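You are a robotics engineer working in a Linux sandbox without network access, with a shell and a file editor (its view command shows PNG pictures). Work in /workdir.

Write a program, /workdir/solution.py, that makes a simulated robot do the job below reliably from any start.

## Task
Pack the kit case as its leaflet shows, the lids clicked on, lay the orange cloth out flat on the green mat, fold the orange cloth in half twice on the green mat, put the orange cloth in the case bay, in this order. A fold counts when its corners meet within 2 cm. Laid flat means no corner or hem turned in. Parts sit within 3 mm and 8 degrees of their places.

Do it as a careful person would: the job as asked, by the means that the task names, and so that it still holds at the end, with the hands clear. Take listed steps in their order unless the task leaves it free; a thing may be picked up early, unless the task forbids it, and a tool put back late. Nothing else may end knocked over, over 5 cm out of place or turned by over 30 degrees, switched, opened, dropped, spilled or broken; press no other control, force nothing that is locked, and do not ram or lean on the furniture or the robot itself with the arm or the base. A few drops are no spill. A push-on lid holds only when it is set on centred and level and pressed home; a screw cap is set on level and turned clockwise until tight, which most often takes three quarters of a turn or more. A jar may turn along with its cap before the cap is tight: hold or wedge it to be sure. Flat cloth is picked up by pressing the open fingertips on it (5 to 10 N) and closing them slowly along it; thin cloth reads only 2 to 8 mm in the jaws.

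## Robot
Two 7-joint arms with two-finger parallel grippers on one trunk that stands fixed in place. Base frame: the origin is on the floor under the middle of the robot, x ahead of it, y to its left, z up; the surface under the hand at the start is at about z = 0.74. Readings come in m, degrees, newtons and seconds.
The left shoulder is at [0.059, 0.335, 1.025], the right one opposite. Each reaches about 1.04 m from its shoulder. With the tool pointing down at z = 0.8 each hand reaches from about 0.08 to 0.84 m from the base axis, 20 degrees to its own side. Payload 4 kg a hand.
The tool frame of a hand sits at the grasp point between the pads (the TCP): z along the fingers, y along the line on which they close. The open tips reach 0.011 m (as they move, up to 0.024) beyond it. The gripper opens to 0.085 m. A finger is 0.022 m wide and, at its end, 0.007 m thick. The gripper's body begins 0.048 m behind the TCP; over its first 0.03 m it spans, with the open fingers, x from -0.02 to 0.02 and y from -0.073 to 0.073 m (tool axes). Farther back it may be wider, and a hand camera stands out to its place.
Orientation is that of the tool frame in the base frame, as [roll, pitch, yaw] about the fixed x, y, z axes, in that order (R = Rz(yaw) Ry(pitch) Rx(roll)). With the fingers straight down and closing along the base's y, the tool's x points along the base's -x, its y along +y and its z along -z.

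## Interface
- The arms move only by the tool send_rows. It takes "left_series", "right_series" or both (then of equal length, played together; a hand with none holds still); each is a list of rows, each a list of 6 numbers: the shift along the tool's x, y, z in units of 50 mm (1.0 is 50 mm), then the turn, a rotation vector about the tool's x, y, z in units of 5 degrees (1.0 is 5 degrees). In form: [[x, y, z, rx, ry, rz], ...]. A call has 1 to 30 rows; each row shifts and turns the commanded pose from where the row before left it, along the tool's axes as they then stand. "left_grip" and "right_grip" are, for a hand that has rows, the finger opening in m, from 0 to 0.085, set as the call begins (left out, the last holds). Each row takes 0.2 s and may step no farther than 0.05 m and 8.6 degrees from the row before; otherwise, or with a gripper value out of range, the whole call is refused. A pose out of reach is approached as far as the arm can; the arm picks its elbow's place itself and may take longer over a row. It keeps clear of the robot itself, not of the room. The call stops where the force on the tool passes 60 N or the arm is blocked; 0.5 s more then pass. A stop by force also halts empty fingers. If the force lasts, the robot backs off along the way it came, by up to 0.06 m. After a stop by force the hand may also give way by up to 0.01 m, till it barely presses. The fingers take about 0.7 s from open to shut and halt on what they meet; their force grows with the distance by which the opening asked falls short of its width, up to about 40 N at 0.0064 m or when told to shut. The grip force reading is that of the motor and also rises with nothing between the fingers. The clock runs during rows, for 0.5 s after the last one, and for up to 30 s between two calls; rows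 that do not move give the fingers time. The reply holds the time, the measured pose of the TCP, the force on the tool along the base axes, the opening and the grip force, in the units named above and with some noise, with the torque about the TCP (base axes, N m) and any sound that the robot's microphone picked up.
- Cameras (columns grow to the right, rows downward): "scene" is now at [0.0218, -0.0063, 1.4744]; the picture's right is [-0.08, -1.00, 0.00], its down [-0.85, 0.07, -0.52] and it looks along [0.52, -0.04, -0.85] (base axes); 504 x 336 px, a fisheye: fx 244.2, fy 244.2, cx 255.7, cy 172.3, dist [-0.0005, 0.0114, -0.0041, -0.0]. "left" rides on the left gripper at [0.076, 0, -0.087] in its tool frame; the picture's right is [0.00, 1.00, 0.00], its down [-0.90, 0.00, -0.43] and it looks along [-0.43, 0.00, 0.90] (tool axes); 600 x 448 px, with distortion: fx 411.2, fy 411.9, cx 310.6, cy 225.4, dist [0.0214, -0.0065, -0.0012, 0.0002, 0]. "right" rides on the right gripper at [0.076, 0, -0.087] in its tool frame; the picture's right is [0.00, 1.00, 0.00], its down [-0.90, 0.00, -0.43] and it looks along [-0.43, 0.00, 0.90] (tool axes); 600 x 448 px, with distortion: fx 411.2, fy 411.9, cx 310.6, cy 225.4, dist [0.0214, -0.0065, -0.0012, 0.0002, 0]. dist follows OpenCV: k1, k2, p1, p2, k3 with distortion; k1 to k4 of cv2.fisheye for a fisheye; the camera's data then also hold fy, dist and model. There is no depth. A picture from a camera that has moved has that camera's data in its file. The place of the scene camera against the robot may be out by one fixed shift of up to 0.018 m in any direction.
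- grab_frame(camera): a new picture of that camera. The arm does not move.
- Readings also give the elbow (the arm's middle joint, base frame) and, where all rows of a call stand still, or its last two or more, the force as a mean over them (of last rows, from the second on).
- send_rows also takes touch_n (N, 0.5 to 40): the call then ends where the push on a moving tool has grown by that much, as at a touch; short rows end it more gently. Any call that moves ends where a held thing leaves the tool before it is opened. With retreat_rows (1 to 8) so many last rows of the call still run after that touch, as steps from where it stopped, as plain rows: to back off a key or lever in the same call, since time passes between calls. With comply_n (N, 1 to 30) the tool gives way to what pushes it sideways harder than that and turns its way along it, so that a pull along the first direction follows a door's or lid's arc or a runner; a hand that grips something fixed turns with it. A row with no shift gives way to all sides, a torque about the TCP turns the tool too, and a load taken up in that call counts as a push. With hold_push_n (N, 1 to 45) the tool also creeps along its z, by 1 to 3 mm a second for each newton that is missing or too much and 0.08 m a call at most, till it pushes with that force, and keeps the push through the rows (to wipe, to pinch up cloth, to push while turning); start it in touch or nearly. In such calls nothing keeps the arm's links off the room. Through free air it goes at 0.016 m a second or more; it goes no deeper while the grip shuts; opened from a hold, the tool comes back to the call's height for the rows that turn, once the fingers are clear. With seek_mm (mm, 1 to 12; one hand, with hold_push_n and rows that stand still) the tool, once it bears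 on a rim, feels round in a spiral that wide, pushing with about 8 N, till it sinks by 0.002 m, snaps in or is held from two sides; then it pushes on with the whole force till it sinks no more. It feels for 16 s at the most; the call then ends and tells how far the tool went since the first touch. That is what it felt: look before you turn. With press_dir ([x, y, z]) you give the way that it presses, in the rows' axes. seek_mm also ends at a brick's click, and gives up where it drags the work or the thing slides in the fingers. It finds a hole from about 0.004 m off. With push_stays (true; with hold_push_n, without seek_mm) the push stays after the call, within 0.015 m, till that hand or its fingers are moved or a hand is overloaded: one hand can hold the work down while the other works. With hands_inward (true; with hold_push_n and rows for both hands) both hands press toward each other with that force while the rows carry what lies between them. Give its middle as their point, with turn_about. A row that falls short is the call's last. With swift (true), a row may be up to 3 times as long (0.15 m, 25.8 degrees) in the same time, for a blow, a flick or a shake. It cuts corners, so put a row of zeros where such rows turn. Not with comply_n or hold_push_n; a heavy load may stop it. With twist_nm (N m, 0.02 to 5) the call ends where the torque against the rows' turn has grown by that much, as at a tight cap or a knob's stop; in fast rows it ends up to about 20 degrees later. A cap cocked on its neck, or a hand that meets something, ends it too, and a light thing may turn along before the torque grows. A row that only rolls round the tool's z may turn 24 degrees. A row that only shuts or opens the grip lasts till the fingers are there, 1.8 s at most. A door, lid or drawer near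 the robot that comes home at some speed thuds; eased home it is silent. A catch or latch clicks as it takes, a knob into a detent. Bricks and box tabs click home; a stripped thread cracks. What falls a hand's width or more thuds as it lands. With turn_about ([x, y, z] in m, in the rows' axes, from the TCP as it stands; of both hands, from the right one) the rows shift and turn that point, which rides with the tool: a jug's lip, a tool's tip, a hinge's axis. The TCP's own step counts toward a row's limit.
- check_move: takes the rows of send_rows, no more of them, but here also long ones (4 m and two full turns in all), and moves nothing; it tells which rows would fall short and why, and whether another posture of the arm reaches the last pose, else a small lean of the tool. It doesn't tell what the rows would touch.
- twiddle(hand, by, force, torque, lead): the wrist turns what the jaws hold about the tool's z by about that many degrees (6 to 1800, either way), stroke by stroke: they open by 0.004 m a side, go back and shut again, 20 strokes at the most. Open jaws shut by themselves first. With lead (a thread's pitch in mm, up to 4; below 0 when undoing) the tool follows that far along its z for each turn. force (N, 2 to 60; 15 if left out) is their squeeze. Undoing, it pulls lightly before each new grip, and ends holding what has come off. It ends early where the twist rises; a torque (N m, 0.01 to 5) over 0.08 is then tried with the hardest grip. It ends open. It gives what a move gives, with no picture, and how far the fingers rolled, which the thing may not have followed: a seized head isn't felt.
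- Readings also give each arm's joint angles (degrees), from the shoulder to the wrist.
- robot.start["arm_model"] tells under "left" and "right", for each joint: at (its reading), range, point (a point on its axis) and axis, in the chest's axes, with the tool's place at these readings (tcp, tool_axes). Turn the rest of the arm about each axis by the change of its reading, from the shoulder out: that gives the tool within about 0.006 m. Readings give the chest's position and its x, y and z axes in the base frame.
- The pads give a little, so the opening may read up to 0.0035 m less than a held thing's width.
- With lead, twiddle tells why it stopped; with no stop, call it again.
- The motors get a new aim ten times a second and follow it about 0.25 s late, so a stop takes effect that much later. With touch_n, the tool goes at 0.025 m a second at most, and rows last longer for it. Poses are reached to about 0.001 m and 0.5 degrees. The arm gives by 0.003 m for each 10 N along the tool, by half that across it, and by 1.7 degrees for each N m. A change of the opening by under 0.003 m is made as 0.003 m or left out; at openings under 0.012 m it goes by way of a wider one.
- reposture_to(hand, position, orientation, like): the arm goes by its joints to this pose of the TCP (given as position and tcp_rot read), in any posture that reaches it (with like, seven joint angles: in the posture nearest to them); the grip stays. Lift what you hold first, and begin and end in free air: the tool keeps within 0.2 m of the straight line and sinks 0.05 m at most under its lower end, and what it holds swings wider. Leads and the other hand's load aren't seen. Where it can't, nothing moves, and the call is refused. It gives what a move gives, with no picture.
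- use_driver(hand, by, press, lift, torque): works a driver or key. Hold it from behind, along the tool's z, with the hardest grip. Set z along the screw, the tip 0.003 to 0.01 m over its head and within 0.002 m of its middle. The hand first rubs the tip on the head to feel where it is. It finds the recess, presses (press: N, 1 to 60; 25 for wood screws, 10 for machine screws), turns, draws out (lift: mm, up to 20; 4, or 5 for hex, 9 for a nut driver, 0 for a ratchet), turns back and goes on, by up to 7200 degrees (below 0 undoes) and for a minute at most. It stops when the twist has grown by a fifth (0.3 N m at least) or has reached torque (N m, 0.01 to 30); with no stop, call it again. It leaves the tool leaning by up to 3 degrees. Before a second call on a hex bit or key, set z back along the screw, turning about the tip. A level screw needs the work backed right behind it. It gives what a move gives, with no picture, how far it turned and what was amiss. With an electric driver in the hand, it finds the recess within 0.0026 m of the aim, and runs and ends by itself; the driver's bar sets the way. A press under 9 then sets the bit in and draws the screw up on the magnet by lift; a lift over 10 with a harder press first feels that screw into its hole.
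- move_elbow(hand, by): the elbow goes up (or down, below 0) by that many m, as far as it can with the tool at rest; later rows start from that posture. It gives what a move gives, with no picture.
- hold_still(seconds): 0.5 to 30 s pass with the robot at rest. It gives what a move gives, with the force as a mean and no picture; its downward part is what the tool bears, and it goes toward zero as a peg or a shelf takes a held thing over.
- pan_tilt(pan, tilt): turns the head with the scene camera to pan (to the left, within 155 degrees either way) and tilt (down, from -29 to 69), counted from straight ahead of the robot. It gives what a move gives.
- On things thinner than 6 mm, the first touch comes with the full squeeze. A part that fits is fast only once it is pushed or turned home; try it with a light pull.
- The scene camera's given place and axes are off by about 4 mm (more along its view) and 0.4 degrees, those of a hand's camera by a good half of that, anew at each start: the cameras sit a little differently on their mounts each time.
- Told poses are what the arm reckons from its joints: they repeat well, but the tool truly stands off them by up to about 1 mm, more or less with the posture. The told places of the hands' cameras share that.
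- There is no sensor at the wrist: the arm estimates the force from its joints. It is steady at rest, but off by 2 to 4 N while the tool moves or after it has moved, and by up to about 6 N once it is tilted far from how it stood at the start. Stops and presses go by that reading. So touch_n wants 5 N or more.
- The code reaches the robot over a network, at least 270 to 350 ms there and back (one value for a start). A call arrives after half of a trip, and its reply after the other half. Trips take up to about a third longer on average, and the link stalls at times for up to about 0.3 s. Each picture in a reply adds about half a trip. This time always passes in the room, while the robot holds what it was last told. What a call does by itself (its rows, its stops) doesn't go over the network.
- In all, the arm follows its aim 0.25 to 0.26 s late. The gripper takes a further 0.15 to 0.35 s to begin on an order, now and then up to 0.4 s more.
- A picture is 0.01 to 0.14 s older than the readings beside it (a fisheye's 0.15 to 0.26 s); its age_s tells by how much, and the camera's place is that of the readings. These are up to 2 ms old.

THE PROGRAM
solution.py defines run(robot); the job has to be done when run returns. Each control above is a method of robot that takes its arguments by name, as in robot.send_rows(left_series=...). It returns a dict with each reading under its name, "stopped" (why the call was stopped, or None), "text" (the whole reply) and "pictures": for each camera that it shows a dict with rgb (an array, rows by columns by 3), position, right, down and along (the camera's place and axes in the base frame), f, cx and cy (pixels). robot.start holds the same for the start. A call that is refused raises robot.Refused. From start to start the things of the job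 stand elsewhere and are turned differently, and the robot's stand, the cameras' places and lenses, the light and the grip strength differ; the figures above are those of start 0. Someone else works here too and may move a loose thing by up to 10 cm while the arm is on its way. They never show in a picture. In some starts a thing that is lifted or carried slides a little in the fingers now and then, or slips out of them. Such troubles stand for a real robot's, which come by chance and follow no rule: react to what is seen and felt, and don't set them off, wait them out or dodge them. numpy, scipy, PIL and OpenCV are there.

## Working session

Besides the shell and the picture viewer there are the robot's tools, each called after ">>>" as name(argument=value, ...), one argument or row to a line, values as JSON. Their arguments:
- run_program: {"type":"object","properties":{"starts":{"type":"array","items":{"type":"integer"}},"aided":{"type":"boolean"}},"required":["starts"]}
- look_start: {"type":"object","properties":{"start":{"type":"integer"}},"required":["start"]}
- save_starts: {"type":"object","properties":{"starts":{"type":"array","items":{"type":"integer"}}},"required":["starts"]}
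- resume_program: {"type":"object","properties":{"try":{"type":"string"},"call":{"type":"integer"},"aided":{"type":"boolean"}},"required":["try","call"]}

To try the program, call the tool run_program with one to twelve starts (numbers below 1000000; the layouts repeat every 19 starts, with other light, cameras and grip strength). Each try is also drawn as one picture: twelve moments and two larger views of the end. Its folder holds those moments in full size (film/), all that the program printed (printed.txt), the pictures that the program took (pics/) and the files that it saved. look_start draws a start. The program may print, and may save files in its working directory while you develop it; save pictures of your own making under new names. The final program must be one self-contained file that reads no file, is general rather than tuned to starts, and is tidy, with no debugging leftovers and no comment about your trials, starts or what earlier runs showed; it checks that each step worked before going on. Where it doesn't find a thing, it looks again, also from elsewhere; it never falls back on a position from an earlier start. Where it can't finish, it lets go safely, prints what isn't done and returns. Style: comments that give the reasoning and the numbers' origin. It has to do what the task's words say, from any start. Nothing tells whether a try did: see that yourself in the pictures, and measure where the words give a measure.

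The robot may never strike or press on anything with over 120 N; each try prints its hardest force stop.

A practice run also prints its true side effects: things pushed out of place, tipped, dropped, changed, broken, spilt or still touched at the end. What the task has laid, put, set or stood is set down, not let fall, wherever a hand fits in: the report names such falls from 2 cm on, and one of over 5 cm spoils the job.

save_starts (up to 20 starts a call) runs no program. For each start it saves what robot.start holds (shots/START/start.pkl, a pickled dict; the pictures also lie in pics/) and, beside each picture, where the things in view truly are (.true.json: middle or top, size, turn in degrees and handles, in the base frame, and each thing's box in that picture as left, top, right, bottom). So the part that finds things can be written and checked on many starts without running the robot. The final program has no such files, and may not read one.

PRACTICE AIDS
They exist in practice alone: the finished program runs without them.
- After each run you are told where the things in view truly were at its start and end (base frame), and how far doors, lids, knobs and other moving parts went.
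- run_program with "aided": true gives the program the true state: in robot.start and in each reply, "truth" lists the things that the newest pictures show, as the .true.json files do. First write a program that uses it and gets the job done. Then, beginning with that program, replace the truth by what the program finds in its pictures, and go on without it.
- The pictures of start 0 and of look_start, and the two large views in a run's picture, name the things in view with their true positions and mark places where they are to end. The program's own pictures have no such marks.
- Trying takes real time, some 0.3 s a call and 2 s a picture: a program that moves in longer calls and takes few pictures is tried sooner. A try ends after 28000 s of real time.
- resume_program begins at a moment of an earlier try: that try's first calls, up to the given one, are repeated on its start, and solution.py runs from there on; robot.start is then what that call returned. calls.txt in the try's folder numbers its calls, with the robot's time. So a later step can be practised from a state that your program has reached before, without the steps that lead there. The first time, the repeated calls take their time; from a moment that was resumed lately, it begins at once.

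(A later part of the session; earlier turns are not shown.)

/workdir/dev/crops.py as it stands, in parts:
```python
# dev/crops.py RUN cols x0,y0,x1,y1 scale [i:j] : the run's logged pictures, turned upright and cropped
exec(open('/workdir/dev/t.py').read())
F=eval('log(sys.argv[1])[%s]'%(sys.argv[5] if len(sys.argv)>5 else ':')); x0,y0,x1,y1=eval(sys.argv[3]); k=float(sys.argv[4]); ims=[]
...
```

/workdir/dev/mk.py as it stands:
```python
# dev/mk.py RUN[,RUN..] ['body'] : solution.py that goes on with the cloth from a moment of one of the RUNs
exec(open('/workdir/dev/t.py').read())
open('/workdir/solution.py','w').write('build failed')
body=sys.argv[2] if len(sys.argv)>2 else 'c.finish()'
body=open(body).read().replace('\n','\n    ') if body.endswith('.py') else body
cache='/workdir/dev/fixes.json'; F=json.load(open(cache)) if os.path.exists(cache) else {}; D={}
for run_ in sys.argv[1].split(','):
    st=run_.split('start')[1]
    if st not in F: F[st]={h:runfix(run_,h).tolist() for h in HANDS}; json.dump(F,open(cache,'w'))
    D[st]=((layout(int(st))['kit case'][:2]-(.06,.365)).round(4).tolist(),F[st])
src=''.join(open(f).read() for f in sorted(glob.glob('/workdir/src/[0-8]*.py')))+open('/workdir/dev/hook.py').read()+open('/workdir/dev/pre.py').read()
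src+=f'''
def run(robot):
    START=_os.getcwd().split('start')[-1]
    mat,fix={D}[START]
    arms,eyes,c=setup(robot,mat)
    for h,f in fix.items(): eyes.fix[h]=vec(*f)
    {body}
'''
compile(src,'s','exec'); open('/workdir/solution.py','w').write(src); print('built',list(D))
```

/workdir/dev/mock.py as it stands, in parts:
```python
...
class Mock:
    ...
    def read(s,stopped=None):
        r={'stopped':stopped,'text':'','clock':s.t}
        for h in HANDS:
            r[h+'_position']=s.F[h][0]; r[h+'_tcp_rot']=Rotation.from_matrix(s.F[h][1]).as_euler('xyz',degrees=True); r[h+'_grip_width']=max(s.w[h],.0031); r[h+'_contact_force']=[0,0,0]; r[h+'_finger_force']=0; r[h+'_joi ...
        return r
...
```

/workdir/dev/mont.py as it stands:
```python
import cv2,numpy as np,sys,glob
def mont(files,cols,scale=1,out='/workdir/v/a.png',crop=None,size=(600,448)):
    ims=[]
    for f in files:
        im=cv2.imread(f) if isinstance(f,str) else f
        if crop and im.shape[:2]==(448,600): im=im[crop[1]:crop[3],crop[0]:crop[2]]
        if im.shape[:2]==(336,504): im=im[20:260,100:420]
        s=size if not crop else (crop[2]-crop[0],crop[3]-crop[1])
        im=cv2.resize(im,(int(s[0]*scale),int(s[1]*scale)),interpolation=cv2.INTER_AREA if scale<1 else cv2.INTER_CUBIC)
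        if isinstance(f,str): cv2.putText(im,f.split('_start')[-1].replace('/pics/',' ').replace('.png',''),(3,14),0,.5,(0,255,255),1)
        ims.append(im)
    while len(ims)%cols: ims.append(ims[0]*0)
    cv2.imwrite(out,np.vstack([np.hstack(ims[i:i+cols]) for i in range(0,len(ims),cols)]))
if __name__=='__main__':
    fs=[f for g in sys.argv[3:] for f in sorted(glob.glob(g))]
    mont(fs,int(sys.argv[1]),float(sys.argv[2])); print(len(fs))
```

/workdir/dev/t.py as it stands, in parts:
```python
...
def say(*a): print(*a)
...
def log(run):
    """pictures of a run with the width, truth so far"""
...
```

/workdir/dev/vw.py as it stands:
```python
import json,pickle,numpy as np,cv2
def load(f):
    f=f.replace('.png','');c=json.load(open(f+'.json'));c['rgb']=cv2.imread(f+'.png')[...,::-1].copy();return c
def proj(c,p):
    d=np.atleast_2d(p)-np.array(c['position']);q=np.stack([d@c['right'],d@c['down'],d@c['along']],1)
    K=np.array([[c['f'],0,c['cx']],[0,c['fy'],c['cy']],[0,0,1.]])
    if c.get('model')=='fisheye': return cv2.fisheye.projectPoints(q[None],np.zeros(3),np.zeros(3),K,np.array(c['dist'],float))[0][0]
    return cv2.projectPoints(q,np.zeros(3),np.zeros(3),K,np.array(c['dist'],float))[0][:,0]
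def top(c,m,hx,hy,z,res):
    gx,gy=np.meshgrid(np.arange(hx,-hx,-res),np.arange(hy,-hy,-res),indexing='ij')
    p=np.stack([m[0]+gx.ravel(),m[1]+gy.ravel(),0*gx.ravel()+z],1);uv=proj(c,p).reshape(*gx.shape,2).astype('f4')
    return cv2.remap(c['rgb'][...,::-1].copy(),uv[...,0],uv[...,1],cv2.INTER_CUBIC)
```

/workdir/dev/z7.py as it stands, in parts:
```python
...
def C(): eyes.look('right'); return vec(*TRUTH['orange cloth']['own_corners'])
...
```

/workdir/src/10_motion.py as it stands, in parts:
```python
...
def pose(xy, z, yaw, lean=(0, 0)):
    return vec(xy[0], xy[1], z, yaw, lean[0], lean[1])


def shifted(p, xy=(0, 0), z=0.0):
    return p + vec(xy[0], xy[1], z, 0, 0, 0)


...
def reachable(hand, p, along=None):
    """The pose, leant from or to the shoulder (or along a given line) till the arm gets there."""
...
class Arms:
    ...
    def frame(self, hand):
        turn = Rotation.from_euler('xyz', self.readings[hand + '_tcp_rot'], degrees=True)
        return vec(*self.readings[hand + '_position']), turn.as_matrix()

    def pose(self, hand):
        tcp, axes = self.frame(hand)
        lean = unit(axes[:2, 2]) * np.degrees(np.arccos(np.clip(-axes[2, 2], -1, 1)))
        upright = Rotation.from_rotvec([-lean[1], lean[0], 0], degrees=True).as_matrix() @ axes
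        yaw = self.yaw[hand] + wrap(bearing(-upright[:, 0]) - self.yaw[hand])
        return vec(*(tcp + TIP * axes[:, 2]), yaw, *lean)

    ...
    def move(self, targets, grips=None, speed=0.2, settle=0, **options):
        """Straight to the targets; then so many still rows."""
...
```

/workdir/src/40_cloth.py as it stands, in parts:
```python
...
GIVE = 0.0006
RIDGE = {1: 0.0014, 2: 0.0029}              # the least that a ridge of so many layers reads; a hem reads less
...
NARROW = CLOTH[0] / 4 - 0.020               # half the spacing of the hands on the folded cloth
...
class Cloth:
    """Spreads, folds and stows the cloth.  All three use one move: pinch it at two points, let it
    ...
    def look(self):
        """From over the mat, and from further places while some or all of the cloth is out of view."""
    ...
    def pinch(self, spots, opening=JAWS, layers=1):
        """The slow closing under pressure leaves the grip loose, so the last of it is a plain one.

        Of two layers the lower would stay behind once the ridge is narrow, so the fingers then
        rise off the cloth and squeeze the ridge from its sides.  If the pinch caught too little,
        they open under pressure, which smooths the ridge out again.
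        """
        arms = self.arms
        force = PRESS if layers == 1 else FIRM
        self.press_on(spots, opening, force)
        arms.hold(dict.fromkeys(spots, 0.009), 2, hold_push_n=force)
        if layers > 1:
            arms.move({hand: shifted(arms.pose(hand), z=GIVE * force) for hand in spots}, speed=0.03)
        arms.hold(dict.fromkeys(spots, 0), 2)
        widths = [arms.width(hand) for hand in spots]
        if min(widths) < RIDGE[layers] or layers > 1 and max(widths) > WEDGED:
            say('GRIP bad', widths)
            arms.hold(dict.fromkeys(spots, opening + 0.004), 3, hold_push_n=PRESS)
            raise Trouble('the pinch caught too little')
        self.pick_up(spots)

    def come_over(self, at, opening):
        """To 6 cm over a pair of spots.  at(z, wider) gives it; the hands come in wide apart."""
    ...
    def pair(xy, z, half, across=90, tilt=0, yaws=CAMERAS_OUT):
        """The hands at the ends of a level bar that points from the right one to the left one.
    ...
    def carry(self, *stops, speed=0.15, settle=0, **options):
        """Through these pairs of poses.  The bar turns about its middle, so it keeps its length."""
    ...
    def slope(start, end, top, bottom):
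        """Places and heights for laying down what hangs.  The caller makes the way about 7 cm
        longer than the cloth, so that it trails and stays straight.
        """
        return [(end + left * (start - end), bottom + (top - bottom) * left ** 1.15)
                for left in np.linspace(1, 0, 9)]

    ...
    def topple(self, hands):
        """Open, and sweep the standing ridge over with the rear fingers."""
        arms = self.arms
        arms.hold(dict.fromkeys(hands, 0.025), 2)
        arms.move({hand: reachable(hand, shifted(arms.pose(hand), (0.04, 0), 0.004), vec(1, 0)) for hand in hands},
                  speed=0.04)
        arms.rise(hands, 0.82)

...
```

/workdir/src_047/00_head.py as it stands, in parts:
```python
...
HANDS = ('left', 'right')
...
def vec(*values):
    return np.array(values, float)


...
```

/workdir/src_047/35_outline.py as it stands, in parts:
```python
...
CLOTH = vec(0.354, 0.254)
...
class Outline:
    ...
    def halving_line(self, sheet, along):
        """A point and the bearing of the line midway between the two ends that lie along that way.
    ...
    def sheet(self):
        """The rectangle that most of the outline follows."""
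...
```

>>> resume_program(
  try="042_start57",
  call=292,
  aided=true,
)

```text
start 57: the program ran to its end; ended at 715 s after 47 calls; force stops 0; side effects: none; picture: runs/055_start57/film.png
truly, at the start (base frame, m): red parts pot middle [0.435, 0.073, 0.761], turned -96.0 degrees; yellow parts pot middle [0.439, 0.249, 0.761], turned -89.0 degrees; blue parts pot middle [0.419, 0.152, 0.761], turned -117.0 degrees; dark pusher middle [0.341, 0.055, 0.768], turned -179.0 degrees; red pot lid middle [0.346, 0.214, 0.748], turned 1.0 degrees; yellow pot lid middle [0.42, -0.093, 0.748], turned -145.0 degrees; blue pot lid middle [0.358, 0.3, 0.748], turned 106.0 degrees; orange cloth middle [0.657, -0.2, 0.758], its own corners [[0.542, -0.182, 0.741], [0.614, -0.3, 0.741], [0.774, -0.268, 0.741], [0.694, -0.141, 0.741]], 33% lying open; green mat top [0.535, -0.215, 0.74], turned -90.0 degrees; case bay top [0.621, 0.15, 0.746], turned -90.0 degrees; kit case middle [0.595, 0.15, 0.755], turned -90.0 degrees; black lock pack middle [0.495, 0.42, 0.748], turned -86.0 degrees; red lock pack middle [0.605, 0.42, 0.748], turned -93.0 degrees
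truly, at the end (base frame, m): red parts pot middle [0.506, 0.233, 0.767], turned -164.0 degrees; yellow parts pot middle [0.508, 0.173, 0.77], turned 169.0 degrees; blue parts pot middle [0.506, 0.113, 0.767], turned -176.0 degrees; dark pusher middle [0.506, 0.058, 0.774], turned -179.0 degrees; red pot lid middle [0.506, 0.233, 0.79], turned 1.0 degrees; yellow pot lid middle [0.513, 0.173, 0.793], turned -145.0 degrees; blue pot lid middle [0.506, 0.113, 0.79], turned 107.0 degrees; orange cloth middle [0.616, 0.15, 0.751], its own corners [[0.561, 0.065, 0.747], [0.555, 0.096, 0.753], [0.544, 0.07, 0.756], [0.544, 0.071, 0.753]], 26% lying open; green mat top [0.535, -0.215, 0.74], turned -90.0 degrees; case bay top [0.621, 0.149, 0.746], turned -90.0 degrees; kit case middle [0.595, 0.149, 0.755], turned -90.0 degrees; clear case lid middle [0.65, -0.572, 0.751], turned -90.0 degrees; red lock pack middle [0.605, 0.42, 0.748], turned -93.0 degrees; black lock pack middle [0.495, 0.42, 0.748], turned -86.0 degrees; kit leaflet middle [0.912, 0.022, 0.873], turned -83.0 degrees
truly, parts that move: brown mailer right inner wall turns from 90 (shut) to 0 (open) degrees: 0 at the start, 0 to 0 on the way, 0 at the end; brown mailer right front ear turns from 90 (shut) to 0 (open) degrees: -0 at the start, -0 to -0 on the way, -0 at the end; brown mailer right outer wall turns from 90 (shut) to 0 (open) degrees: -0 at the start, -0 to -0 on the way, -0 at the end
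```

>>> resume_program(
  try="047_start87",
  call=262,
  aided=true,
)

```text
start 87: the program ran to its end; ended at 709 s after 75 calls; force stops 0; side effects: none; picture: runs/056_start87/film.png
truly, at the start (base frame, m): red parts pot middle [0.528, 0.214, 0.761], turned 57.0 degrees; yellow parts pot middle [0.546, 0.348, 0.761], turned -93.0 degrees; blue parts pot middle [0.58, 0.284, 0.761], turned -90.0 degrees; dark pusher middle [0.566, 0.15, 0.768], turned 63.0 degrees; red pot lid middle [0.47, 0.31, 0.748], turned -169.0 degrees; yellow pot lid middle [0.526, 0.034, 0.748], turned 76.0 degrees; blue pot lid middle [0.473, 0.395, 0.748], turned -108.0 degrees; orange cloth middle [0.778, -0.089, 0.761], its own corners [[0.681, -0.073, 0.759], [0.744, -0.186, 0.742], [0.75, -0.146, 0.745], [0.816, 0.002, 0.741]], 22% lying open; green mat top [0.685, -0.115, 0.74], turned -90.0 degrees; case bay top [0.771, 0.25, 0.746], turned -90.0 degrees; kit case middle [0.745, 0.25, 0.755], turned -90.0 degrees; black lock pack middle [0.645, 0.52, 0.748], turned -86.0 degrees
truly, at the end (base frame, m): red parts pot middle [0.657, 0.335, 0.767], turned 59.0 degrees; yellow parts pot middle [0.657, 0.275, 0.767], turned -160.0 degrees; blue parts pot middle [0.657, 0.215, 0.767], turned -168.0 degrees; dark pusher middle [0.657, 0.159, 0.774], turned 12.0 degrees; red pot lid middle [0.657, 0.335, 0.79], turned -170.0 degrees; yellow pot lid middle [0.657, 0.275, 0.79], turned 75.0 degrees; blue pot lid middle [0.657, 0.215, 0.79], turned -108.0 degrees; orange cloth middle [0.655, -0.119, 0.743], its own corners [[0.771, -0.21, 0.741], [0.537, -0.204, 0.743], [0.533, -0.203, 0.741], [0.782, -0.201, 0.741]], 50% lying open; green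 mat top [0.685, -0.115, 0.74], turned -90.0 degrees; case bay top [0.771, 0.25, 0.746], turned -90.0 degrees; black lock pack middle [0.645, 0.52, 0.748], turned -86.0 degrees
```

```bash
cd /workdir; python dev/off.py 055 056; grep -hE '^(GRIP|TROUBLE|SHEET|NOTE|BAY)' runs/05[56]_start*/log.txt | cut -c1-200
```

```text
055_start57 2 F1 size [259. 179.] flaw 4 0:(1,3,z2) 3:(3,1,z1) 1:(3,-0,z2) 2:(0,7,z1)
055_start57 26 F2 size [179. 130.] flaw 5 0:(-1,18,z1) 3:(6,2,z3) 1:(2,6,z6) 2:(3,1,z5)
055_start57 47 BAY size [168. 129.] flaw 7 2:(0,5,z10) 1:(11,31,z7) 3:(0,6,z7) 0:(17,0,z1)
056_start87 26 F1 size [257. 176.] flaw 7 0:(-1,3,z2) 3:(0,9,z1) 1:(6,4,z2) 2:(1,7,z1)
056_start87 37 F1 size [256. 178.] flaw 8 0:(-0,1,z2) 3:(-1,7,z1) 1:(7,4,z2) 2:(3,7,z1)
056_start87 55 F1 size [255. 177.] flaw 6 0:(-1,-0,z3) 3:(-1,4,z1) 1:(7,2,z2) 2:(2,4,z1)
056_start87 75 F1 size [255. 176.] flaw 7 0:(11,-4,z1) 3:(-0,5,z1) 1:(11,1,z3) 2:(7,2,z1)
SHEET 0.516 [ 0.467  -0.1499] 3.5 [0.2594 0.1787] 0.0039
NOTE [0.0081, 0.0089] [-18.  20.  20. -18.]
NOTE [0.0033, 0.003] [-18.  17.  16. -15.]
GRIP [0.0033, 0.003]
SHEET 0.259 [ 0.3982 -0.1467] 88.2 [0.1787 0.1304] 0.0048
GRIP [0.0044]
BAY [0.1678 0.1286] 0.0073 [-0.01  -0.025]
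SHEET 1.005 [ 0.6578 -0.1141] 0.2 [0.354  0.2551] 0.0078
GRIP [0.0024, 0.0024]
SHEET 0.502 [ 0.5735 -0.0863] 89.6 [0.2566 0.1758] 0.0066
SHEET 0.508 [ 0.655 -0.114] 0.3 [0.2564 0.1784] 0.0077
NOTE [0.0088, 0.0084] [-6. 30. 29. -8.]
NOTE [0.0032, 0.0024] [-11.  23.  22. -13.]
GRIP bad [0.0032, 0.0024]
TROUBLE the pinch caught too little
SHEET 0.501 [ 0.6541 -0.1134] 0.6 [0.2547 0.1773] 0.006
NOTE [0.0077, 0.0088] [-22.  27.  26. -15.]
NOTE [0.0073, 0.0049] [-30.  24.  24. -20.]
GRIP bad [0.0073, 0.0049]
TROUBLE the pinch caught too little
SHEET 0.499 [ 0.6546 -0.1172] -0.4 [0.2551 0.1765] 0.0074
```

```bash
cd /workdir && grep -E '^[0-9]+ [lr] ' runs/056_start87/log.txt | grep -A7 "hold_push_n': 22" | cut -c1-112 | awk '{print $1,$2,$3,$5,$12,$14,$15,$25}' | tr '\n' ';'; python - <<'E'
import sys; sys.argv=['x']
exec(open('/workdir/dev/t.py').read())
ims=[]
for run,sl in (('055_start57',slice(1,3)),('056_start87',slice(-7,None))):
    for e in log(run)[sl]:
        c=json.load(open(e['file']+'.json'))
        if c['position'][2]>.95: continue
        im=cv2.imread(e['file']+'.png')[::-1,::-1][90:250,190:390]; im=np.clip(im*(235/np.percentile(im,99)),0,255).astype(np.uint8)
        im=cv2.resize(im,None,fx=2,fy=2,interpolation=cv2.INTER_CUBIC); cv2.putText(im,run[:3]+' '+str(e['n']),(3,14),0,.5,(0,255,255),1); ims.append(im)
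mont(ims,3,1,size=ims[0].shape[1::-1])
E
```

```text
43 l 0.6562 0.7398 16.5 0.0473 3.6 644.5;43 r 0.6588 0.7387 17.8 0.0476 4.9 644.5;44 l 0.6582 0.7426 21.5 0.0088 9.8 648.0;44 r 0.6641 0.7418 24.1 0.0084 1.6 648.0;46 l 0.6558 0.7429 7.2 0.0066 2.6 650.1;46 r 0.6604 0.7421 7.4 0.008 0.3 650.1;47 l 0.6557 0.7429 6.6 0.0032 36.9 652.2;47 r 0.6599 0.7421 8.3 0.0024 23.7 652.2;48 l 0.6557 0.7429 6.6 0.0032 36.7 653.6;48 r 0.6599 0.7421 8.3 0.0024 23.7 653.6;50 l 0.6552 0.7392 7.9 0.0504 1.2 656.8;--       ;61 l 0.6555 0.7413 17.4 0.0371 3.6 680.2;61 r 0.6587 0.7389 18.9 0.0473 4.0 680.2;62 l 0.6590 0.7427 22.3 0.0077 5.9 683.5;62 r 0.6621 0.7420 21.9 0.0088 4.9 683.5;64 l 0.6563 0.7428 9.1 0.0073 5.3 685.7;64 r 0.6583 0.7424 6.0 0.008 1.9 685.7;65 l 0.6563 0.7429 9.1 0.0073 4.4 691.8;65 r 0.6584 0.7424 5.8 0.0049 32.9 691.8;66 l 0.6563 0.7429 8.9 0.0073 4.9 693.1;66 r 0.6584 0.7424 5.7 0.0049 32.6 693.1;67 l 0.6563 0.7428 8.9 0.0073 4.7 694.4;
```

View /workdir/v/a.png

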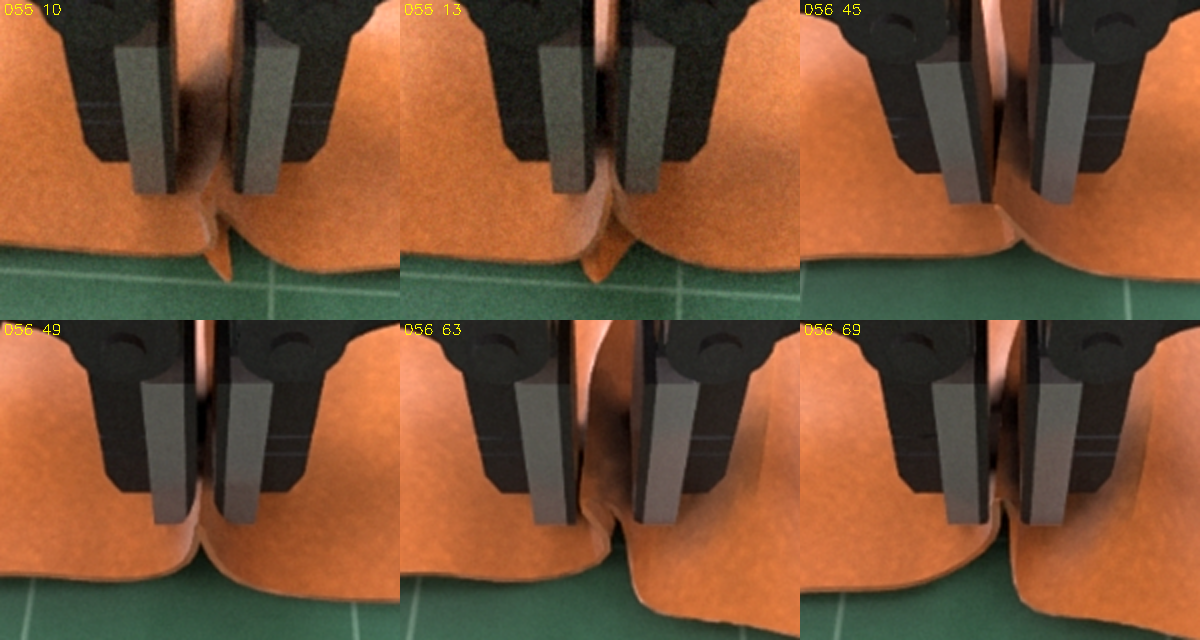

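View /workdir/runs/055_start57/film.png

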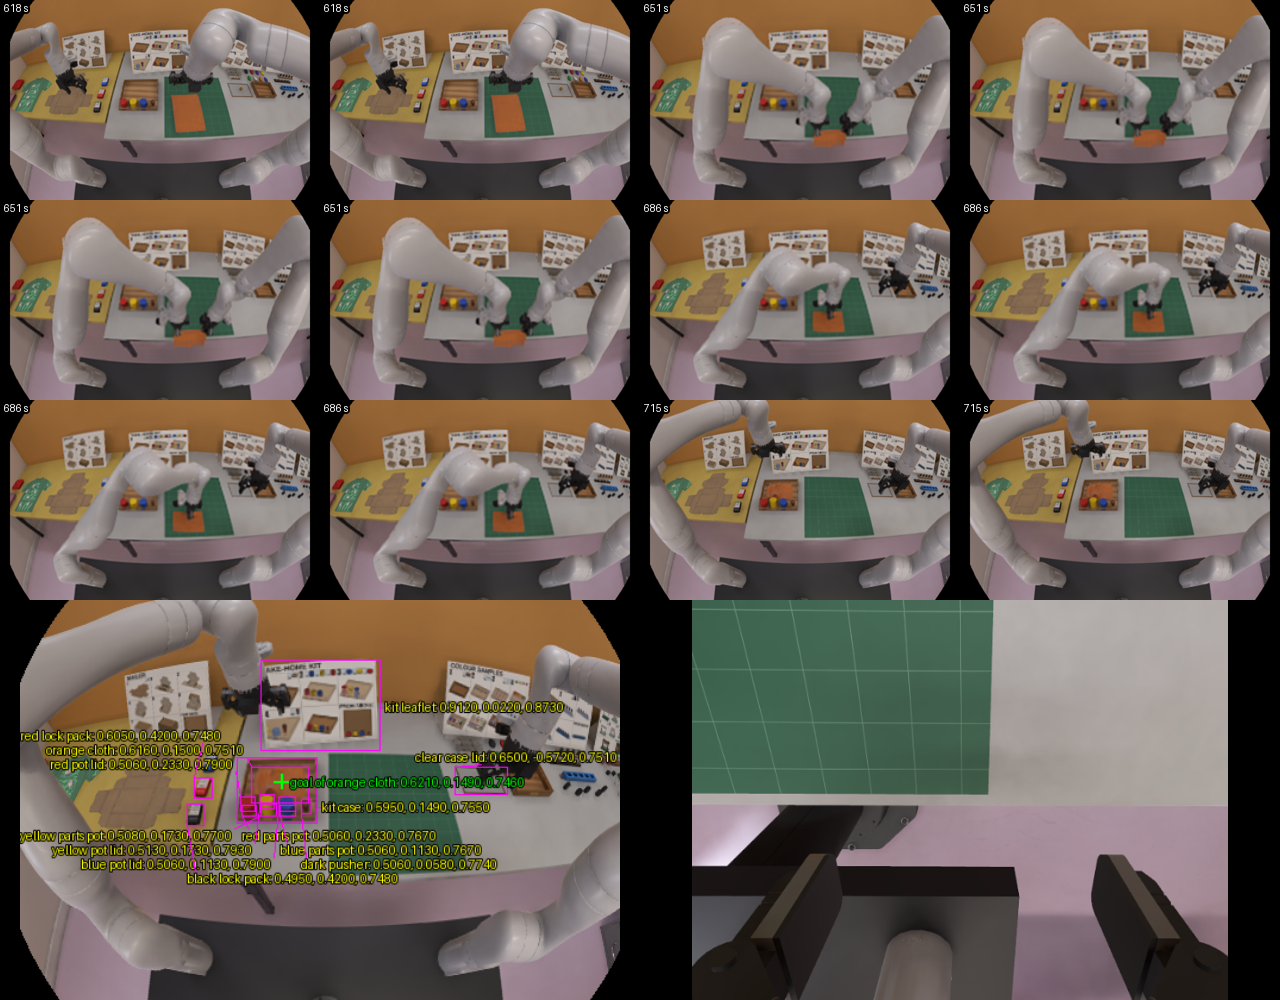

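```bash
cd /workdir && python - <<'E'
import sys; sys.argv=['x']
exec(open('/workdir/dev/t.py').read())
ims=[]
for run in ('055_start57','052_start57','047_start91','047_start82','047_start93','047_start83'):
    e=log(run)[-1]
    im=cv2.imread(e['file']+'.png')[80:400,140:480]; im=np.clip(im*(235/np.percentile(im,99)),0,255).astype(np.uint8)
    im=cv2.resize(im,None,fx=1.25,fy=1.25,interpolation=cv2.INTER_CUBIC); cv2.putText(im,run,(3,14),0,.5,(0,255,255),1); ims.append(im)
mont(ims,3,1,size=ims[0].shape[1::-1])
E
grep -E '^[0-9]+ l |TRUTH' runs/055_start57/log.txt | tail -12 | cut -c1-120
```

```text
TRUTH yellow parts pot [0.509, 0.173, 0.771] tilt 13 yaw 169.0
TRUTH blue parts pot [0.507, 0.113, 0.768] tilt 2 yaw -176.0
TRUTH yellow pot lid [0.514, 0.173, 0.794] tilt 13 yaw -145.0
TRUTH blue pot lid [0.507, 0.113, 0.791] tilt 2 yaw 107.0
41 l 0.5552 0.1510 0.8147 270 -0 0 F -1.3 0.6 1.7 w 0.0044 42.7 q 28 41 14 86 -12 53 -100 t 702.3 321  
TRUTH blue parts pot [0.506, 0.113, 0.767] tilt 0 yaw -176.0
TRUTH blue pot lid [0.506, 0.113, 0.79] tilt 0 yaw 107.0
42 l 0.6620 0.1499 0.7571 270 -0 -0 F -1.4 0.1 2.1 w 0.0044 42.7 q 22 58 13 62 -12 60 -98 t 705.5 346  
43 l 0.6619 0.1498 0.7571 270 -0 -0 F -0.5 0.4 1.2 w 0.0303 0.1 q 22 58 13 62 -12 60 -98 t 707.1 354  
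44 l 0.6719 0.1490 0.8315 270 -0 -0 F -0.3 1.2 0.2 w 0.0303 0.0 q 21 54 14 55 -12 71 -99 t 708.8 359  
45 l 0.6723 0.1489 0.8793 270 -0 -0 F 0.5 1.8 -1.3 w 0.0303 0.0 q 21 52 14 51 -11 77 -100 t 710.0 361  
46 l 0.5723 0.1490 1.0607 180 25 0 F -0.8 0.5 1.8 w 0.0851 0.1 q 25 14 0 88 13 55 -31 t 714.1 365  
```

View /workdir/v/a.png

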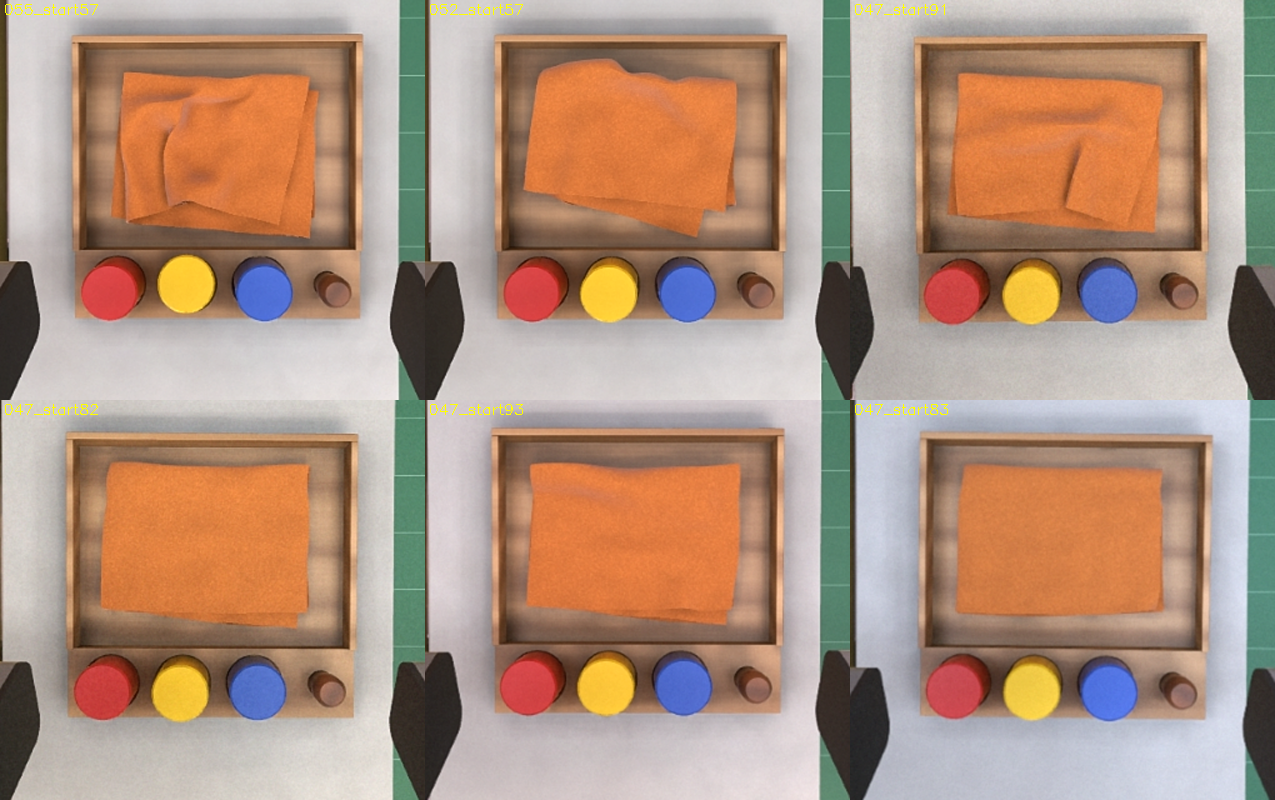

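```bash
cd /workdir && sed -n '/def take_folded/,/def in_bay/p' src_047/40_cloth.py; grep -E '^[0-9]+ [lr] |GRIP|TRUTH|pic' runs/047_start86/log.txt | tail -44 | cut -c1-135; python - <<'E'
import sys; sys.argv=['x']
exec(open('/workdir/dev/t.py').read())
ims=[]
for run in ('047_start86','042_start65','047_start81','042_start57','042_start58','042_start60'):
    e=log(run)[-1]
    im=cv2.imread(e['file']+'.png')[60:420,120:500]; im=np.clip(im*(235/np.percentile(im,99)),0,255).astype(np.uint8)
    cv2.putText(im,run,(3,14),0,.5,(0,255,255),1); ims.append(im)
mont(ims,3,1,size=ims[0].shape[1::-1])
E
```

```text
    def take_folded(self, sheet):
        """Take all four layers by the far edge, which is the fold.

        A pinch from both sides would lift the top layers only.  So the near fingers pin the pile
        down and stay, while the far ones plough under its edge: the hands follow the closing.
        """
        arms, across = self.arms, 90 + wrap(sheet.yaw - 90, 180)
        way, opening = heading(across - 90), 0.040
        xy = sheet.xy + way * (sheet.size[1] / 2 - 0.034 + opening / 2)
        self.press_on(self.come_over(lambda z, wider: {
            hand: p - vec(0, 0, 0, 0, *2 * way) for hand, p in self.pair(xy, z, NARROW + wider, across, 6).items()},
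            opening), opening)
        for width in np.linspace(opening, 0, 6)[1:]:
            arms.play({hand: [shifted(arms.pose(hand), -way * opening / 10)] for hand in HANDS},
                      dict.fromkeys(HANDS, width))
        arms.hold(dict.fromkeys(HANDS, 0), 2)
        self.pick_up(HANDS)
        self.carry(self.pair(xy, 0.93, NARROW, across, 6))

    def stow(self, sheet):
        """Draw the folded cloth in over the lids, as over the bench's edge before."""
        self.take_folded(sheet)

        def at(x, z):
            return self.pair(self.case.at(vec(x, 0.003)), z, NARROW, 90 + self.case.yaw, 6)

        self.carry(at(-0.145, 0.93))
        self.carry(at(-0.14, 0.86), at(-0.10, 0.825), at(-0.04, 0.815), speed=0.1)
        self.carry(at(0.0, 0.79), at(0.035, 0.765), at(0.067, 0.757), speed=0.06, settle=1)
        self.let_go()
        self.arms.park(['right'])

    def in_bay(self):
376 l 0.6542 0.0569 0.7416 268 -2 -6 F -1.2 0.8 -0.2 w 0.0403 0.1 q 23 62 4 55 -11 62 -103 t 807.6 2104 {'touch_n': 5} ["stopped in row
377 r 0.6503 -0.0798 0.7425 -271 -2 6 F 1.0 -0.8 0.7 w 0.0403 0.2 q 26 61 16 59 -23 62 -98 t 809.6 2112 {'touch_n': 5} ["stopped in row
378 l 0.6554 0.0557 0.7408 268 -2 -6 F -2.3 1.3 8.8 w 0.0409 2.2 q 23 62 4 54 -11 63 -104 t 811.0 2120 {'hold_push_n': 9} 
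378 r 0.6502 -0.0794 0.7416 -271 -2 6 F 0.5 -3.2 7.6 w 0.0403 1.9 q 26 61 16 59 -23 62 -98 t 811.0 2120 {'hold_push_n': 9} 
379 l 0.6515 0.0559 0.7420 268 -2 -6 F -1.5 2.6 10.1 w 0.0325 1.8 q 23 62 4 55 -11 62 -104 t 812.6 2126  
379 r 0.6458 -0.0794 0.7425 -271 -2 6 F -0.5 -0.9 9.6 w 0.03 1.7 q 26 60 16 60 -23 62 -98 t 812.6 2126  
380 l 0.6473 0.0558 0.7429 268 -2 -6 F -2.2 2.9 11.9 w 0.0224 2.4 q 23 61 4 56 -11 62 -104 t 814.4 2135  
380 r 0.6437 -0.0788 0.7433 -271 -1 6 F 2.1 0.9 9.9 w 0.0232 5.6 q 27 59 16 62 -24 60 -97 t 814.4 2135  
381 l 0.6452 0.0546 0.7430 268 -2 -6 F 0.7 0.3 11.4 w 0.016 1.4 q 23 61 4 58 -11 60 -103 t 815.9 2142  
381 r 0.6388 -0.0779 0.7436 -271 -2 6 F 1.0 0.5 10.3 w 0.0143 5.6 q 27 59 16 63 -24 60 -97 t 815.9 2142  
382 l 0.6422 0.0546 0.7436 268 -2 -6 F 1.6 -0.7 10.5 w 0.0109 18.6 q 23 60 4 59 -11 59 -103 t 817.5 2150  
382 r 0.6366 -0.0772 0.7440 -271 -2 7 F 2.2 1.5 9.8 w 0.0076 11.3 q 27 59 16 64 -24 59 -97 t 817.5 2150  
383 l 0.6359 0.0537 0.7438 268 -2 -6 F -1.0 0.2 11.5 w 0.0039 44.6 q 24 59 4 60 -12 59 -103 t 819.0 2157  
383 r 0.6326 -0.0761 0.7439 -271 -1 7 F 3.5 1.6 10.0 w 0.0076 10.2 q 27 58 16 65 -24 58 -97 t 819.0 2157  
384 l 0.6359 0.0537 0.7438 268 -2 -6 F -1.0 0.0 11.2 w 0.0039 44.9 q 24 59 4 60 -12 59 -103 t 820.3 2164  
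384 r 0.6326 -0.0759 0.7439 -271 -1 7 F 3.6 1.6 9.9 w 0.0076 10.6 q 27 58 16 65 -24 58 -97 t 820.3 2164  
385 l 0.6341 0.0565 0.7482 268 -2 -6 F -1.3 -0.2 -1.2 w 0.0036 44.7 q 24 59 4 61 -11 60 -103 t 822.2 2172  
385 r 0.6297 -0.0784 0.7505 -271 -2 6 F 1.0 -0.4 -2.0 w 0.0025 45.6 q 28 58 16 65 -23 59 -97 t 822.2 2172  
GRIP [0.0036, 0.0025]
386 l 0.6532 0.0570 0.9303 269 -0 -6 F -1.1 -0.8 -1.5 w 0.0036 45.2 q 24 51 6 44 -11 83 -107 t 824.4 2183  
386 r 0.6485 -0.0804 0.9299 -272 0 6 F 1.1 1.0 -2.2 w 0.0025 44.6 q 27 48 19 50 -20 81 -103 t 824.4 2183  
387 l 0.5995 0.3707 0.9300 270 0 -6 F -1.6 -1.2 -2.5 w 0.0036 44.5 q -4 35 6 73 -10 71 -77 t 827.7 2194  
387 r 0.6009 0.2333 0.9289 -270 10 16 F -0.4 1.3 -1.2 w 0.0025 44.5 q 48 59 18 29 -22 74 -128 t 827.7 2194  
TRUTH red parts pot [0.658, 0.384, 0.769] tilt 6 yaw 134.0
TRUTH blue parts pot [0.658, 0.262, 0.769] tilt 5 yaw 153.0
TRUTH red pot lid [0.66, 0.384, 0.792] tilt 6 yaw 169.0
TRUTH blue pot lid [0.66, 0.262, 0.792] tilt 5 yaw -82.0
388 l 0.7041 0.3702 0.8142 270 -0 -6 F -1.2 -0.2 -2.9 w 0.0036 45.2 q -4 57 6 52 -12 71 -78 t 830.9 2211  
388 r 0.7052 0.2328 0.8158 -270 18 22 F 1.1 2.1 -1.3 w 0.0025 45.0 q 42 69 16 31 -25 53 -119 t 830.9 2211  
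TRUTH red parts pot [0.656, 0.384, 0.767] tilt 0 yaw 135.0
TRUTH blue parts pot [0.656, 0.263, 0.767] tilt 0 yaw 152.0
TRUTH red pot lid [0.656, 0.384, 0.79] tilt 0 yaw 169.0
TRUTH blue pot lid [0.656, 0.263, 0.79] tilt 0 yaw -82.0
389 l 0.8105 0.3716 0.7603 270 8 -5 F -4.1 0.4 3.7 w 0.0036 45.2 q -4 72 7 28 -14 72 -80 t 834.8 2235  
389 r 0.8116 0.2358 0.7607 -270 32 31 F -1.2 3.5 1.2 w 0.0025 44.7 q 37 79 10 30 -28 28 -108 t 834.8 2235  
390 l 0.8103 0.3716 0.7608 270 8 -5 F -0.7 1.3 -1.0 w 0.0305 0.0 q -4 72 7 29 -14 72 -80 t 837.5 2247  
390 r 0.8118 0.2345 0.7574 -270 32 30 F 1.6 0.1 0.6 w 0.0308 0.1 q 37 79 10 31 -28 27 -108 t 837.5 2247  
391 l 0.8212 0.3715 0.8316 270 11 -5 F -0.4 -0.5 -1.0 w 0.0305 0.0 q -4 67 7 27 -14 75 -81 t 839.1 2253  
391 r 0.8216 0.2354 0.8321 -269 33 31 F 2.8 2.0 -1.6 w 0.0305 0.2 q 36 74 11 29 -28 32 -110 t 839.1 2253  
392 r 0.8213 0.2352 0.8794 -269 35 32 F 1.8 1.5 0.3 w 0.0305 0.0 q 37 70 11 31 -28 32 -109 t 840.4 2254  
393 r 0.3978 -0.4007 0.9979 -180 0 0 F 0.7 1.4 -0.6 w 0.0851 0.1 q -12 6 0 103 0 69 12 t 845.3 2260  
394 l 0.8204 0.3716 0.8800 270 13 -5 F -2.2 0.1 -2.3 w 0.0305 0.1 q -4 63 7 29 -13 76 -81 t 846.6 2262  
395 l 0.7219 0.3002 1.0608 180 25 -0 F -1.8 -0.2 -1.6 w 0.0851 0.0 q 0 29 -7 65 6 59 -6 t 850.2 2266  
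396 pic left 446_left [[0.672, 0.35, 0.808], [0.668, 0.344, 0.793], [0.704, 0.221, 0.747], [0.701, 0.241, 0.76]] 0.29 0.808
```

View /workdir/v/a.png

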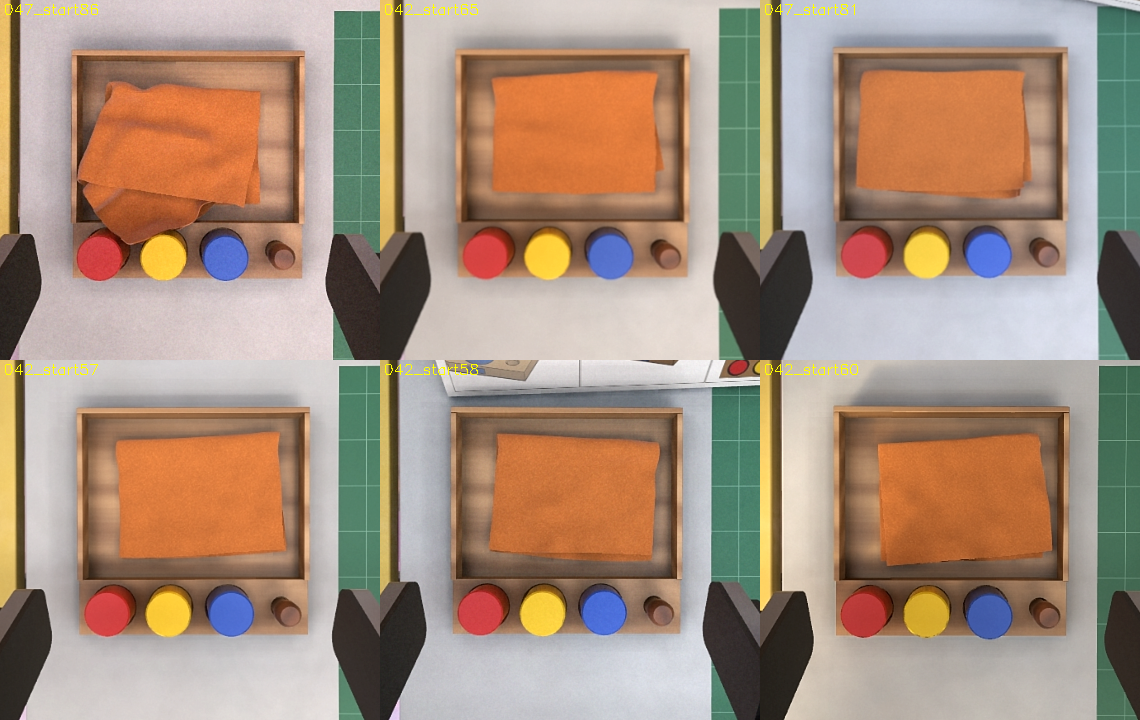

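```bash
cd /workdir
grep -B3 'GRIP \[0.0024' runs/056_start87/log.txt | cut -c1-110; python - <<'E'
import sys; sys.argv=['x']
exec(open('/workdir/dev/t.py').read())
ims=[]
for e in log('056_start87'):
    if e['n'] in (45,49):
        im=cv2.imread(e['file']+'.png')[::-1,::-1][60:330]; im=np.clip(im*(235/np.percentile(im,99)),0,255).astype(np.uint8); ims.append(im)
mont(ims,2,1,size=ims[0].shape[1::-1])
E
```

```text
13 r 0.6602 -0.2247 0.7406 -270 1 0 F 0.7 -1.0 8.5 w 0.0059 5.9 q 21 58 25 69 -25 56 -83 t 579.6 80  
14 l 0.6585 -0.0025 0.7487 270 -0 -0 F 0.5 -0.3 -0.7 w 0.0024 17.5 q 32 67 11 42 -11 71 -114 t 581.8 88  
14 r 0.6580 -0.2251 0.7486 -270 0 0 F 0.9 -0.1 -1.8 w 0.0024 38.2 q 21 57 25 69 -25 58 -83 t 581.8 88  
GRIP [0.0024, 0.0024]
```

View /workdir/v/a.png

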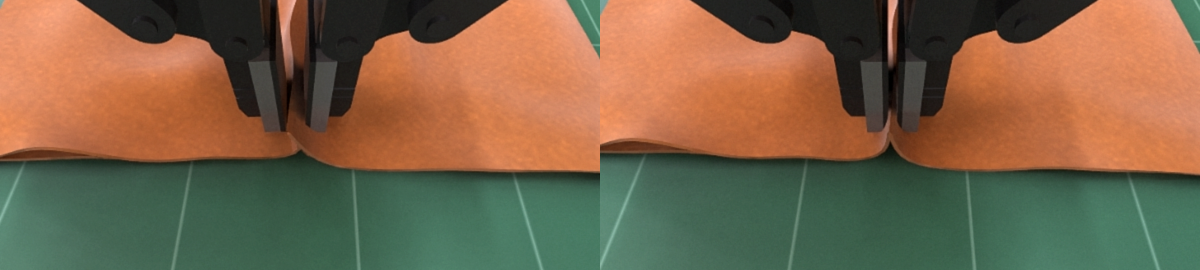

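```bash
cd /workdir && python - <<'E'
p='/workdir/src/40_cloth.py'; s=open(p).read()
s=s.replace("""            arms.move({hand: shifted(arms.pose(hand), z=GIVE * force) for hand in spots}, speed=0.03)
""","""            arms.move({hand: shifted(arms.pose(hand), z=GIVE * force + 0.005) for hand in spots},
                      dict.fromkeys(spots, 0), speed=0.015)
""")
open(p,'w').write(s)
E
cat > dev/z8.py <<'E'
def state():
    o=c.look(); s=o.sheet(); say('SHEET', round(o.area / CLOTH.prod(), 3), s.xy.round(4), round(s.yaw, 1), s.size.round(4), round(s.flaw, 4)); return o,s
def note(tag):
    eyes.look('scene'); C=vec(*TRUTH['orange cloth']['own_corners'])*1000; p=arms.pose('right')
    say('NOTE',tag,'lean',round(p[4]),round(arms.pose('left')[4]),'z',round(p[2],3),'dx',*['%.0f'%(C[i,0]-p[0]*1000) for i in(1,2,3,0)],'dy',*['%.0f'%(C[i,1]-p[1]*1000) for i in(1,2,3,0)],'z',*['%.0f'%(C[i,2]-740) for i in(1,2,3,0)])
RIDGE[2]=.002; globals()['WEDGED']=.02
o,s=state()
xy,across=o.halving_line(s,s.yaw)
c.pinch(c.come_over(lambda z, wider: c.pair(xy, z, NARROW + wider, across, 6),.046),.046,2)
c.carry(c.pair(xy,.9,NARROW,across,6))
y=mat[1]+.07
def at(x,z,lean): return {h:reachable(h,p+vec(0,0,0,0,lean,0),vec(1,0)) for h,p in c.pair(vec(c.edge+x,y),z,NARROW,90,6).items()}
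def up(x): c.carry(at(x,.9,0),speed=.12,settle=2)
c.carry(at(-.04,.885,0),settle=3); note('hang')
for lean,low in ((0,.765),(0,.79),(-35,.765),(-35,.785),(-55,.77)):
    c.carry(at(-.04,.885,lean),at(-.04,.80,lean),at(.035,low+.013,lean),at(.145,low,lean),speed=.13,settle=1); note(f'edge {lean} {low}')
    c.carry(at(.145+(.015 if low<.775 else 0),.755,lean),speed=.08,settle=1); note('   down')
    up(.05)
c.carry(at(.25,.88,0),at(.25,.88,50)); c.carry(*[at(x,z,50) for x,z in Cloth.slope(.25,.08,.872,.76)],speed=.1,settle=1); note('toward 50'); up(.2)
for lean,d in ((0,.115),(0,.16),(30,.14)):
    c.carry(at(.06,.88,lean),settle=3); c.carry(*[at(x,z,lean) for x,z in Cloth.slope(.06,.06+d,.872,.758)],speed=.1,settle=1); note(f'away {lean} {d}')
    if lean==0: up(.06)
c.topple(HANDS); o,s=state()
E
python dev/mk.py 042_start57 dev/z8.py; cat dev/m2.py | head -30
```

```text
built ['57']
import sys; sys.argv=['x']
exec(open('/workdir/dev/mock.py').read().split("if __name__")[0])
for mat in((.535,-.265),(.685,-.115)):
    mat=vec(*mat); m,c=fake(mat)
    class O:
        middle=mat-(.03,0); points=middle+rectangle(CLOTH); chord=lambda s,xy,w:(0.005,.09); halving_line=lambda s,sheet,along:(sheet.xy,along+90)
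    c.fold(O(),Sheet(vec(c.edge+.215,mat[1]+.01),1.,CLOTH,0)); c.fold(O(),Sheet(mat-(.03,0),2,vec(.253,.1755),0)); print('stow'); c.stow(Sheet(vec(c.edge+.12,mat[1]+.07),-89,CLOTH/2,0))
```

>>> resume_program(
  try="042_start57",
  call=292,
  aided=true,
)

```text
start 57: the program crashed; ended at 704 s after 42 calls; force stops 0; side effects: hk cloth is still touched; picture: runs/057_start57/film.png
truly, at the start (base frame, m): red parts pot middle [0.435, 0.073, 0.761], turned -96.0 degrees; yellow parts pot middle [0.439, 0.249, 0.761], turned -89.0 degrees; blue parts pot middle [0.419, 0.152, 0.761], turned -117.0 degrees; dark pusher middle [0.341, 0.055, 0.768], turned -179.0 degrees; red pot lid middle [0.346, 0.214, 0.748], turned 1.0 degrees; yellow pot lid middle [0.42, -0.093, 0.748], turned -145.0 degrees; blue pot lid middle [0.358, 0.3, 0.748], turned 106.0 degrees; orange cloth middle [0.657, -0.2, 0.758], its own corners [[0.542, -0.182, 0.741], [0.614, -0.3, 0.741], [0.774, -0.268, 0.741], [0.694, -0.141, 0.741]], 33% lying open; green mat top [0.535, -0.215, 0.74], turned -90.0 degrees; case bay top [0.621, 0.15, 0.746], turned -90.0 degrees; kit case middle [0.595, 0.15, 0.755], turned -90.0 degrees; black lock pack middle [0.495, 0.42, 0.748], turned -86.0 degrees; red lock pack middle [0.605, 0.42, 0.748], turned -93.0 degrees
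truly, at the end (base frame, m): red parts pot middle [0.506, 0.233, 0.767], turned -164.0 degrees; yellow parts pot middle [0.506, 0.173, 0.767], turned 171.0 degrees; blue parts pot middle [0.506, 0.113, 0.767], turned -176.0 degrees; dark pusher middle [0.506, 0.058, 0.774], turned -179.0 degrees; red pot lid middle [0.506, 0.233, 0.79], turned 1.0 degrees; yellow pot lid middle [0.506, 0.173, 0.79], turned -144.0 degrees; blue pot lid middle [0.506, 0.113, 0.79], turned 106.0 degrees; orange cloth middle [0.533, -0.148, 0.807], its own corners [[0.553, -0.233, 0.757], [0.502, -0.223, 0.743], [0.533, -0.228, 0.741], [0.545, -0.223, 0.741]], 10% lying open; green mat top [0.535, -0.215, 0.74], turned -90.0 degrees; case bay top [0.621, 0.149, 0.746], turned -90.0 degrees; kit case middle [0.595, 0.149, 0.755], turned -90.0 degrees; kit leaflet middle [0.912, 0.022, 0.873], turned -83.0 degrees; clear case lid middle [0.65, -0.572, 0.751], turned -90.0 degrees
truly, parts that move: brown mailer right inner wall turns from 90 (shut) to 0 (open) degrees: 0 at the start, 0 to 0 on the way, 0 at the end; brown mailer right front ear turns from 90 (shut) to 0 (open) degrees: -0 at the start, -0 to -0 on the way, -0 at the end; brown mailer right outer wall turns from 90 (shut) to 0 (open) degrees: -0 at the start, -0 to -0 on the way, -0 at the end
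Traceback (most recent call last):
  File "solution.py", line 1672, in run
    c.carry(at(.25,.88,0),at(.25,.88,50)); c.carry(*[at(x,z,50) for x,z in Cloth.slope(.25,.08,.872,.76)],speed=.1,settle=1); note('toward 50'); up(.2)
                                           ~~~~~~~^^^^^^^^^^^^^^^^^^^^^^^^^^^^^^^^^^^^^^^^^^^^^^^^^^^^^^^^^^^^^^^^^^^^^^^^^^
  File "solution.py", line 1301, in carry
    return self.arms.play({hand: [pair[hand] for pair in path] for hand in HANDS}, **options)
           ~~~~~~~~~~~~~~^^^^^^^^^^^^^^^^^^^^^^^^^^^^^^^^^^^^^^^^^^^^^^^^^^^^^^^^^^^^^^^^^^^^
  File "solution.py", line 182, in play
    raise Trouble('a hand fell short of its pose')
<run_path>.Trouble: a hand fell short of its pose
```

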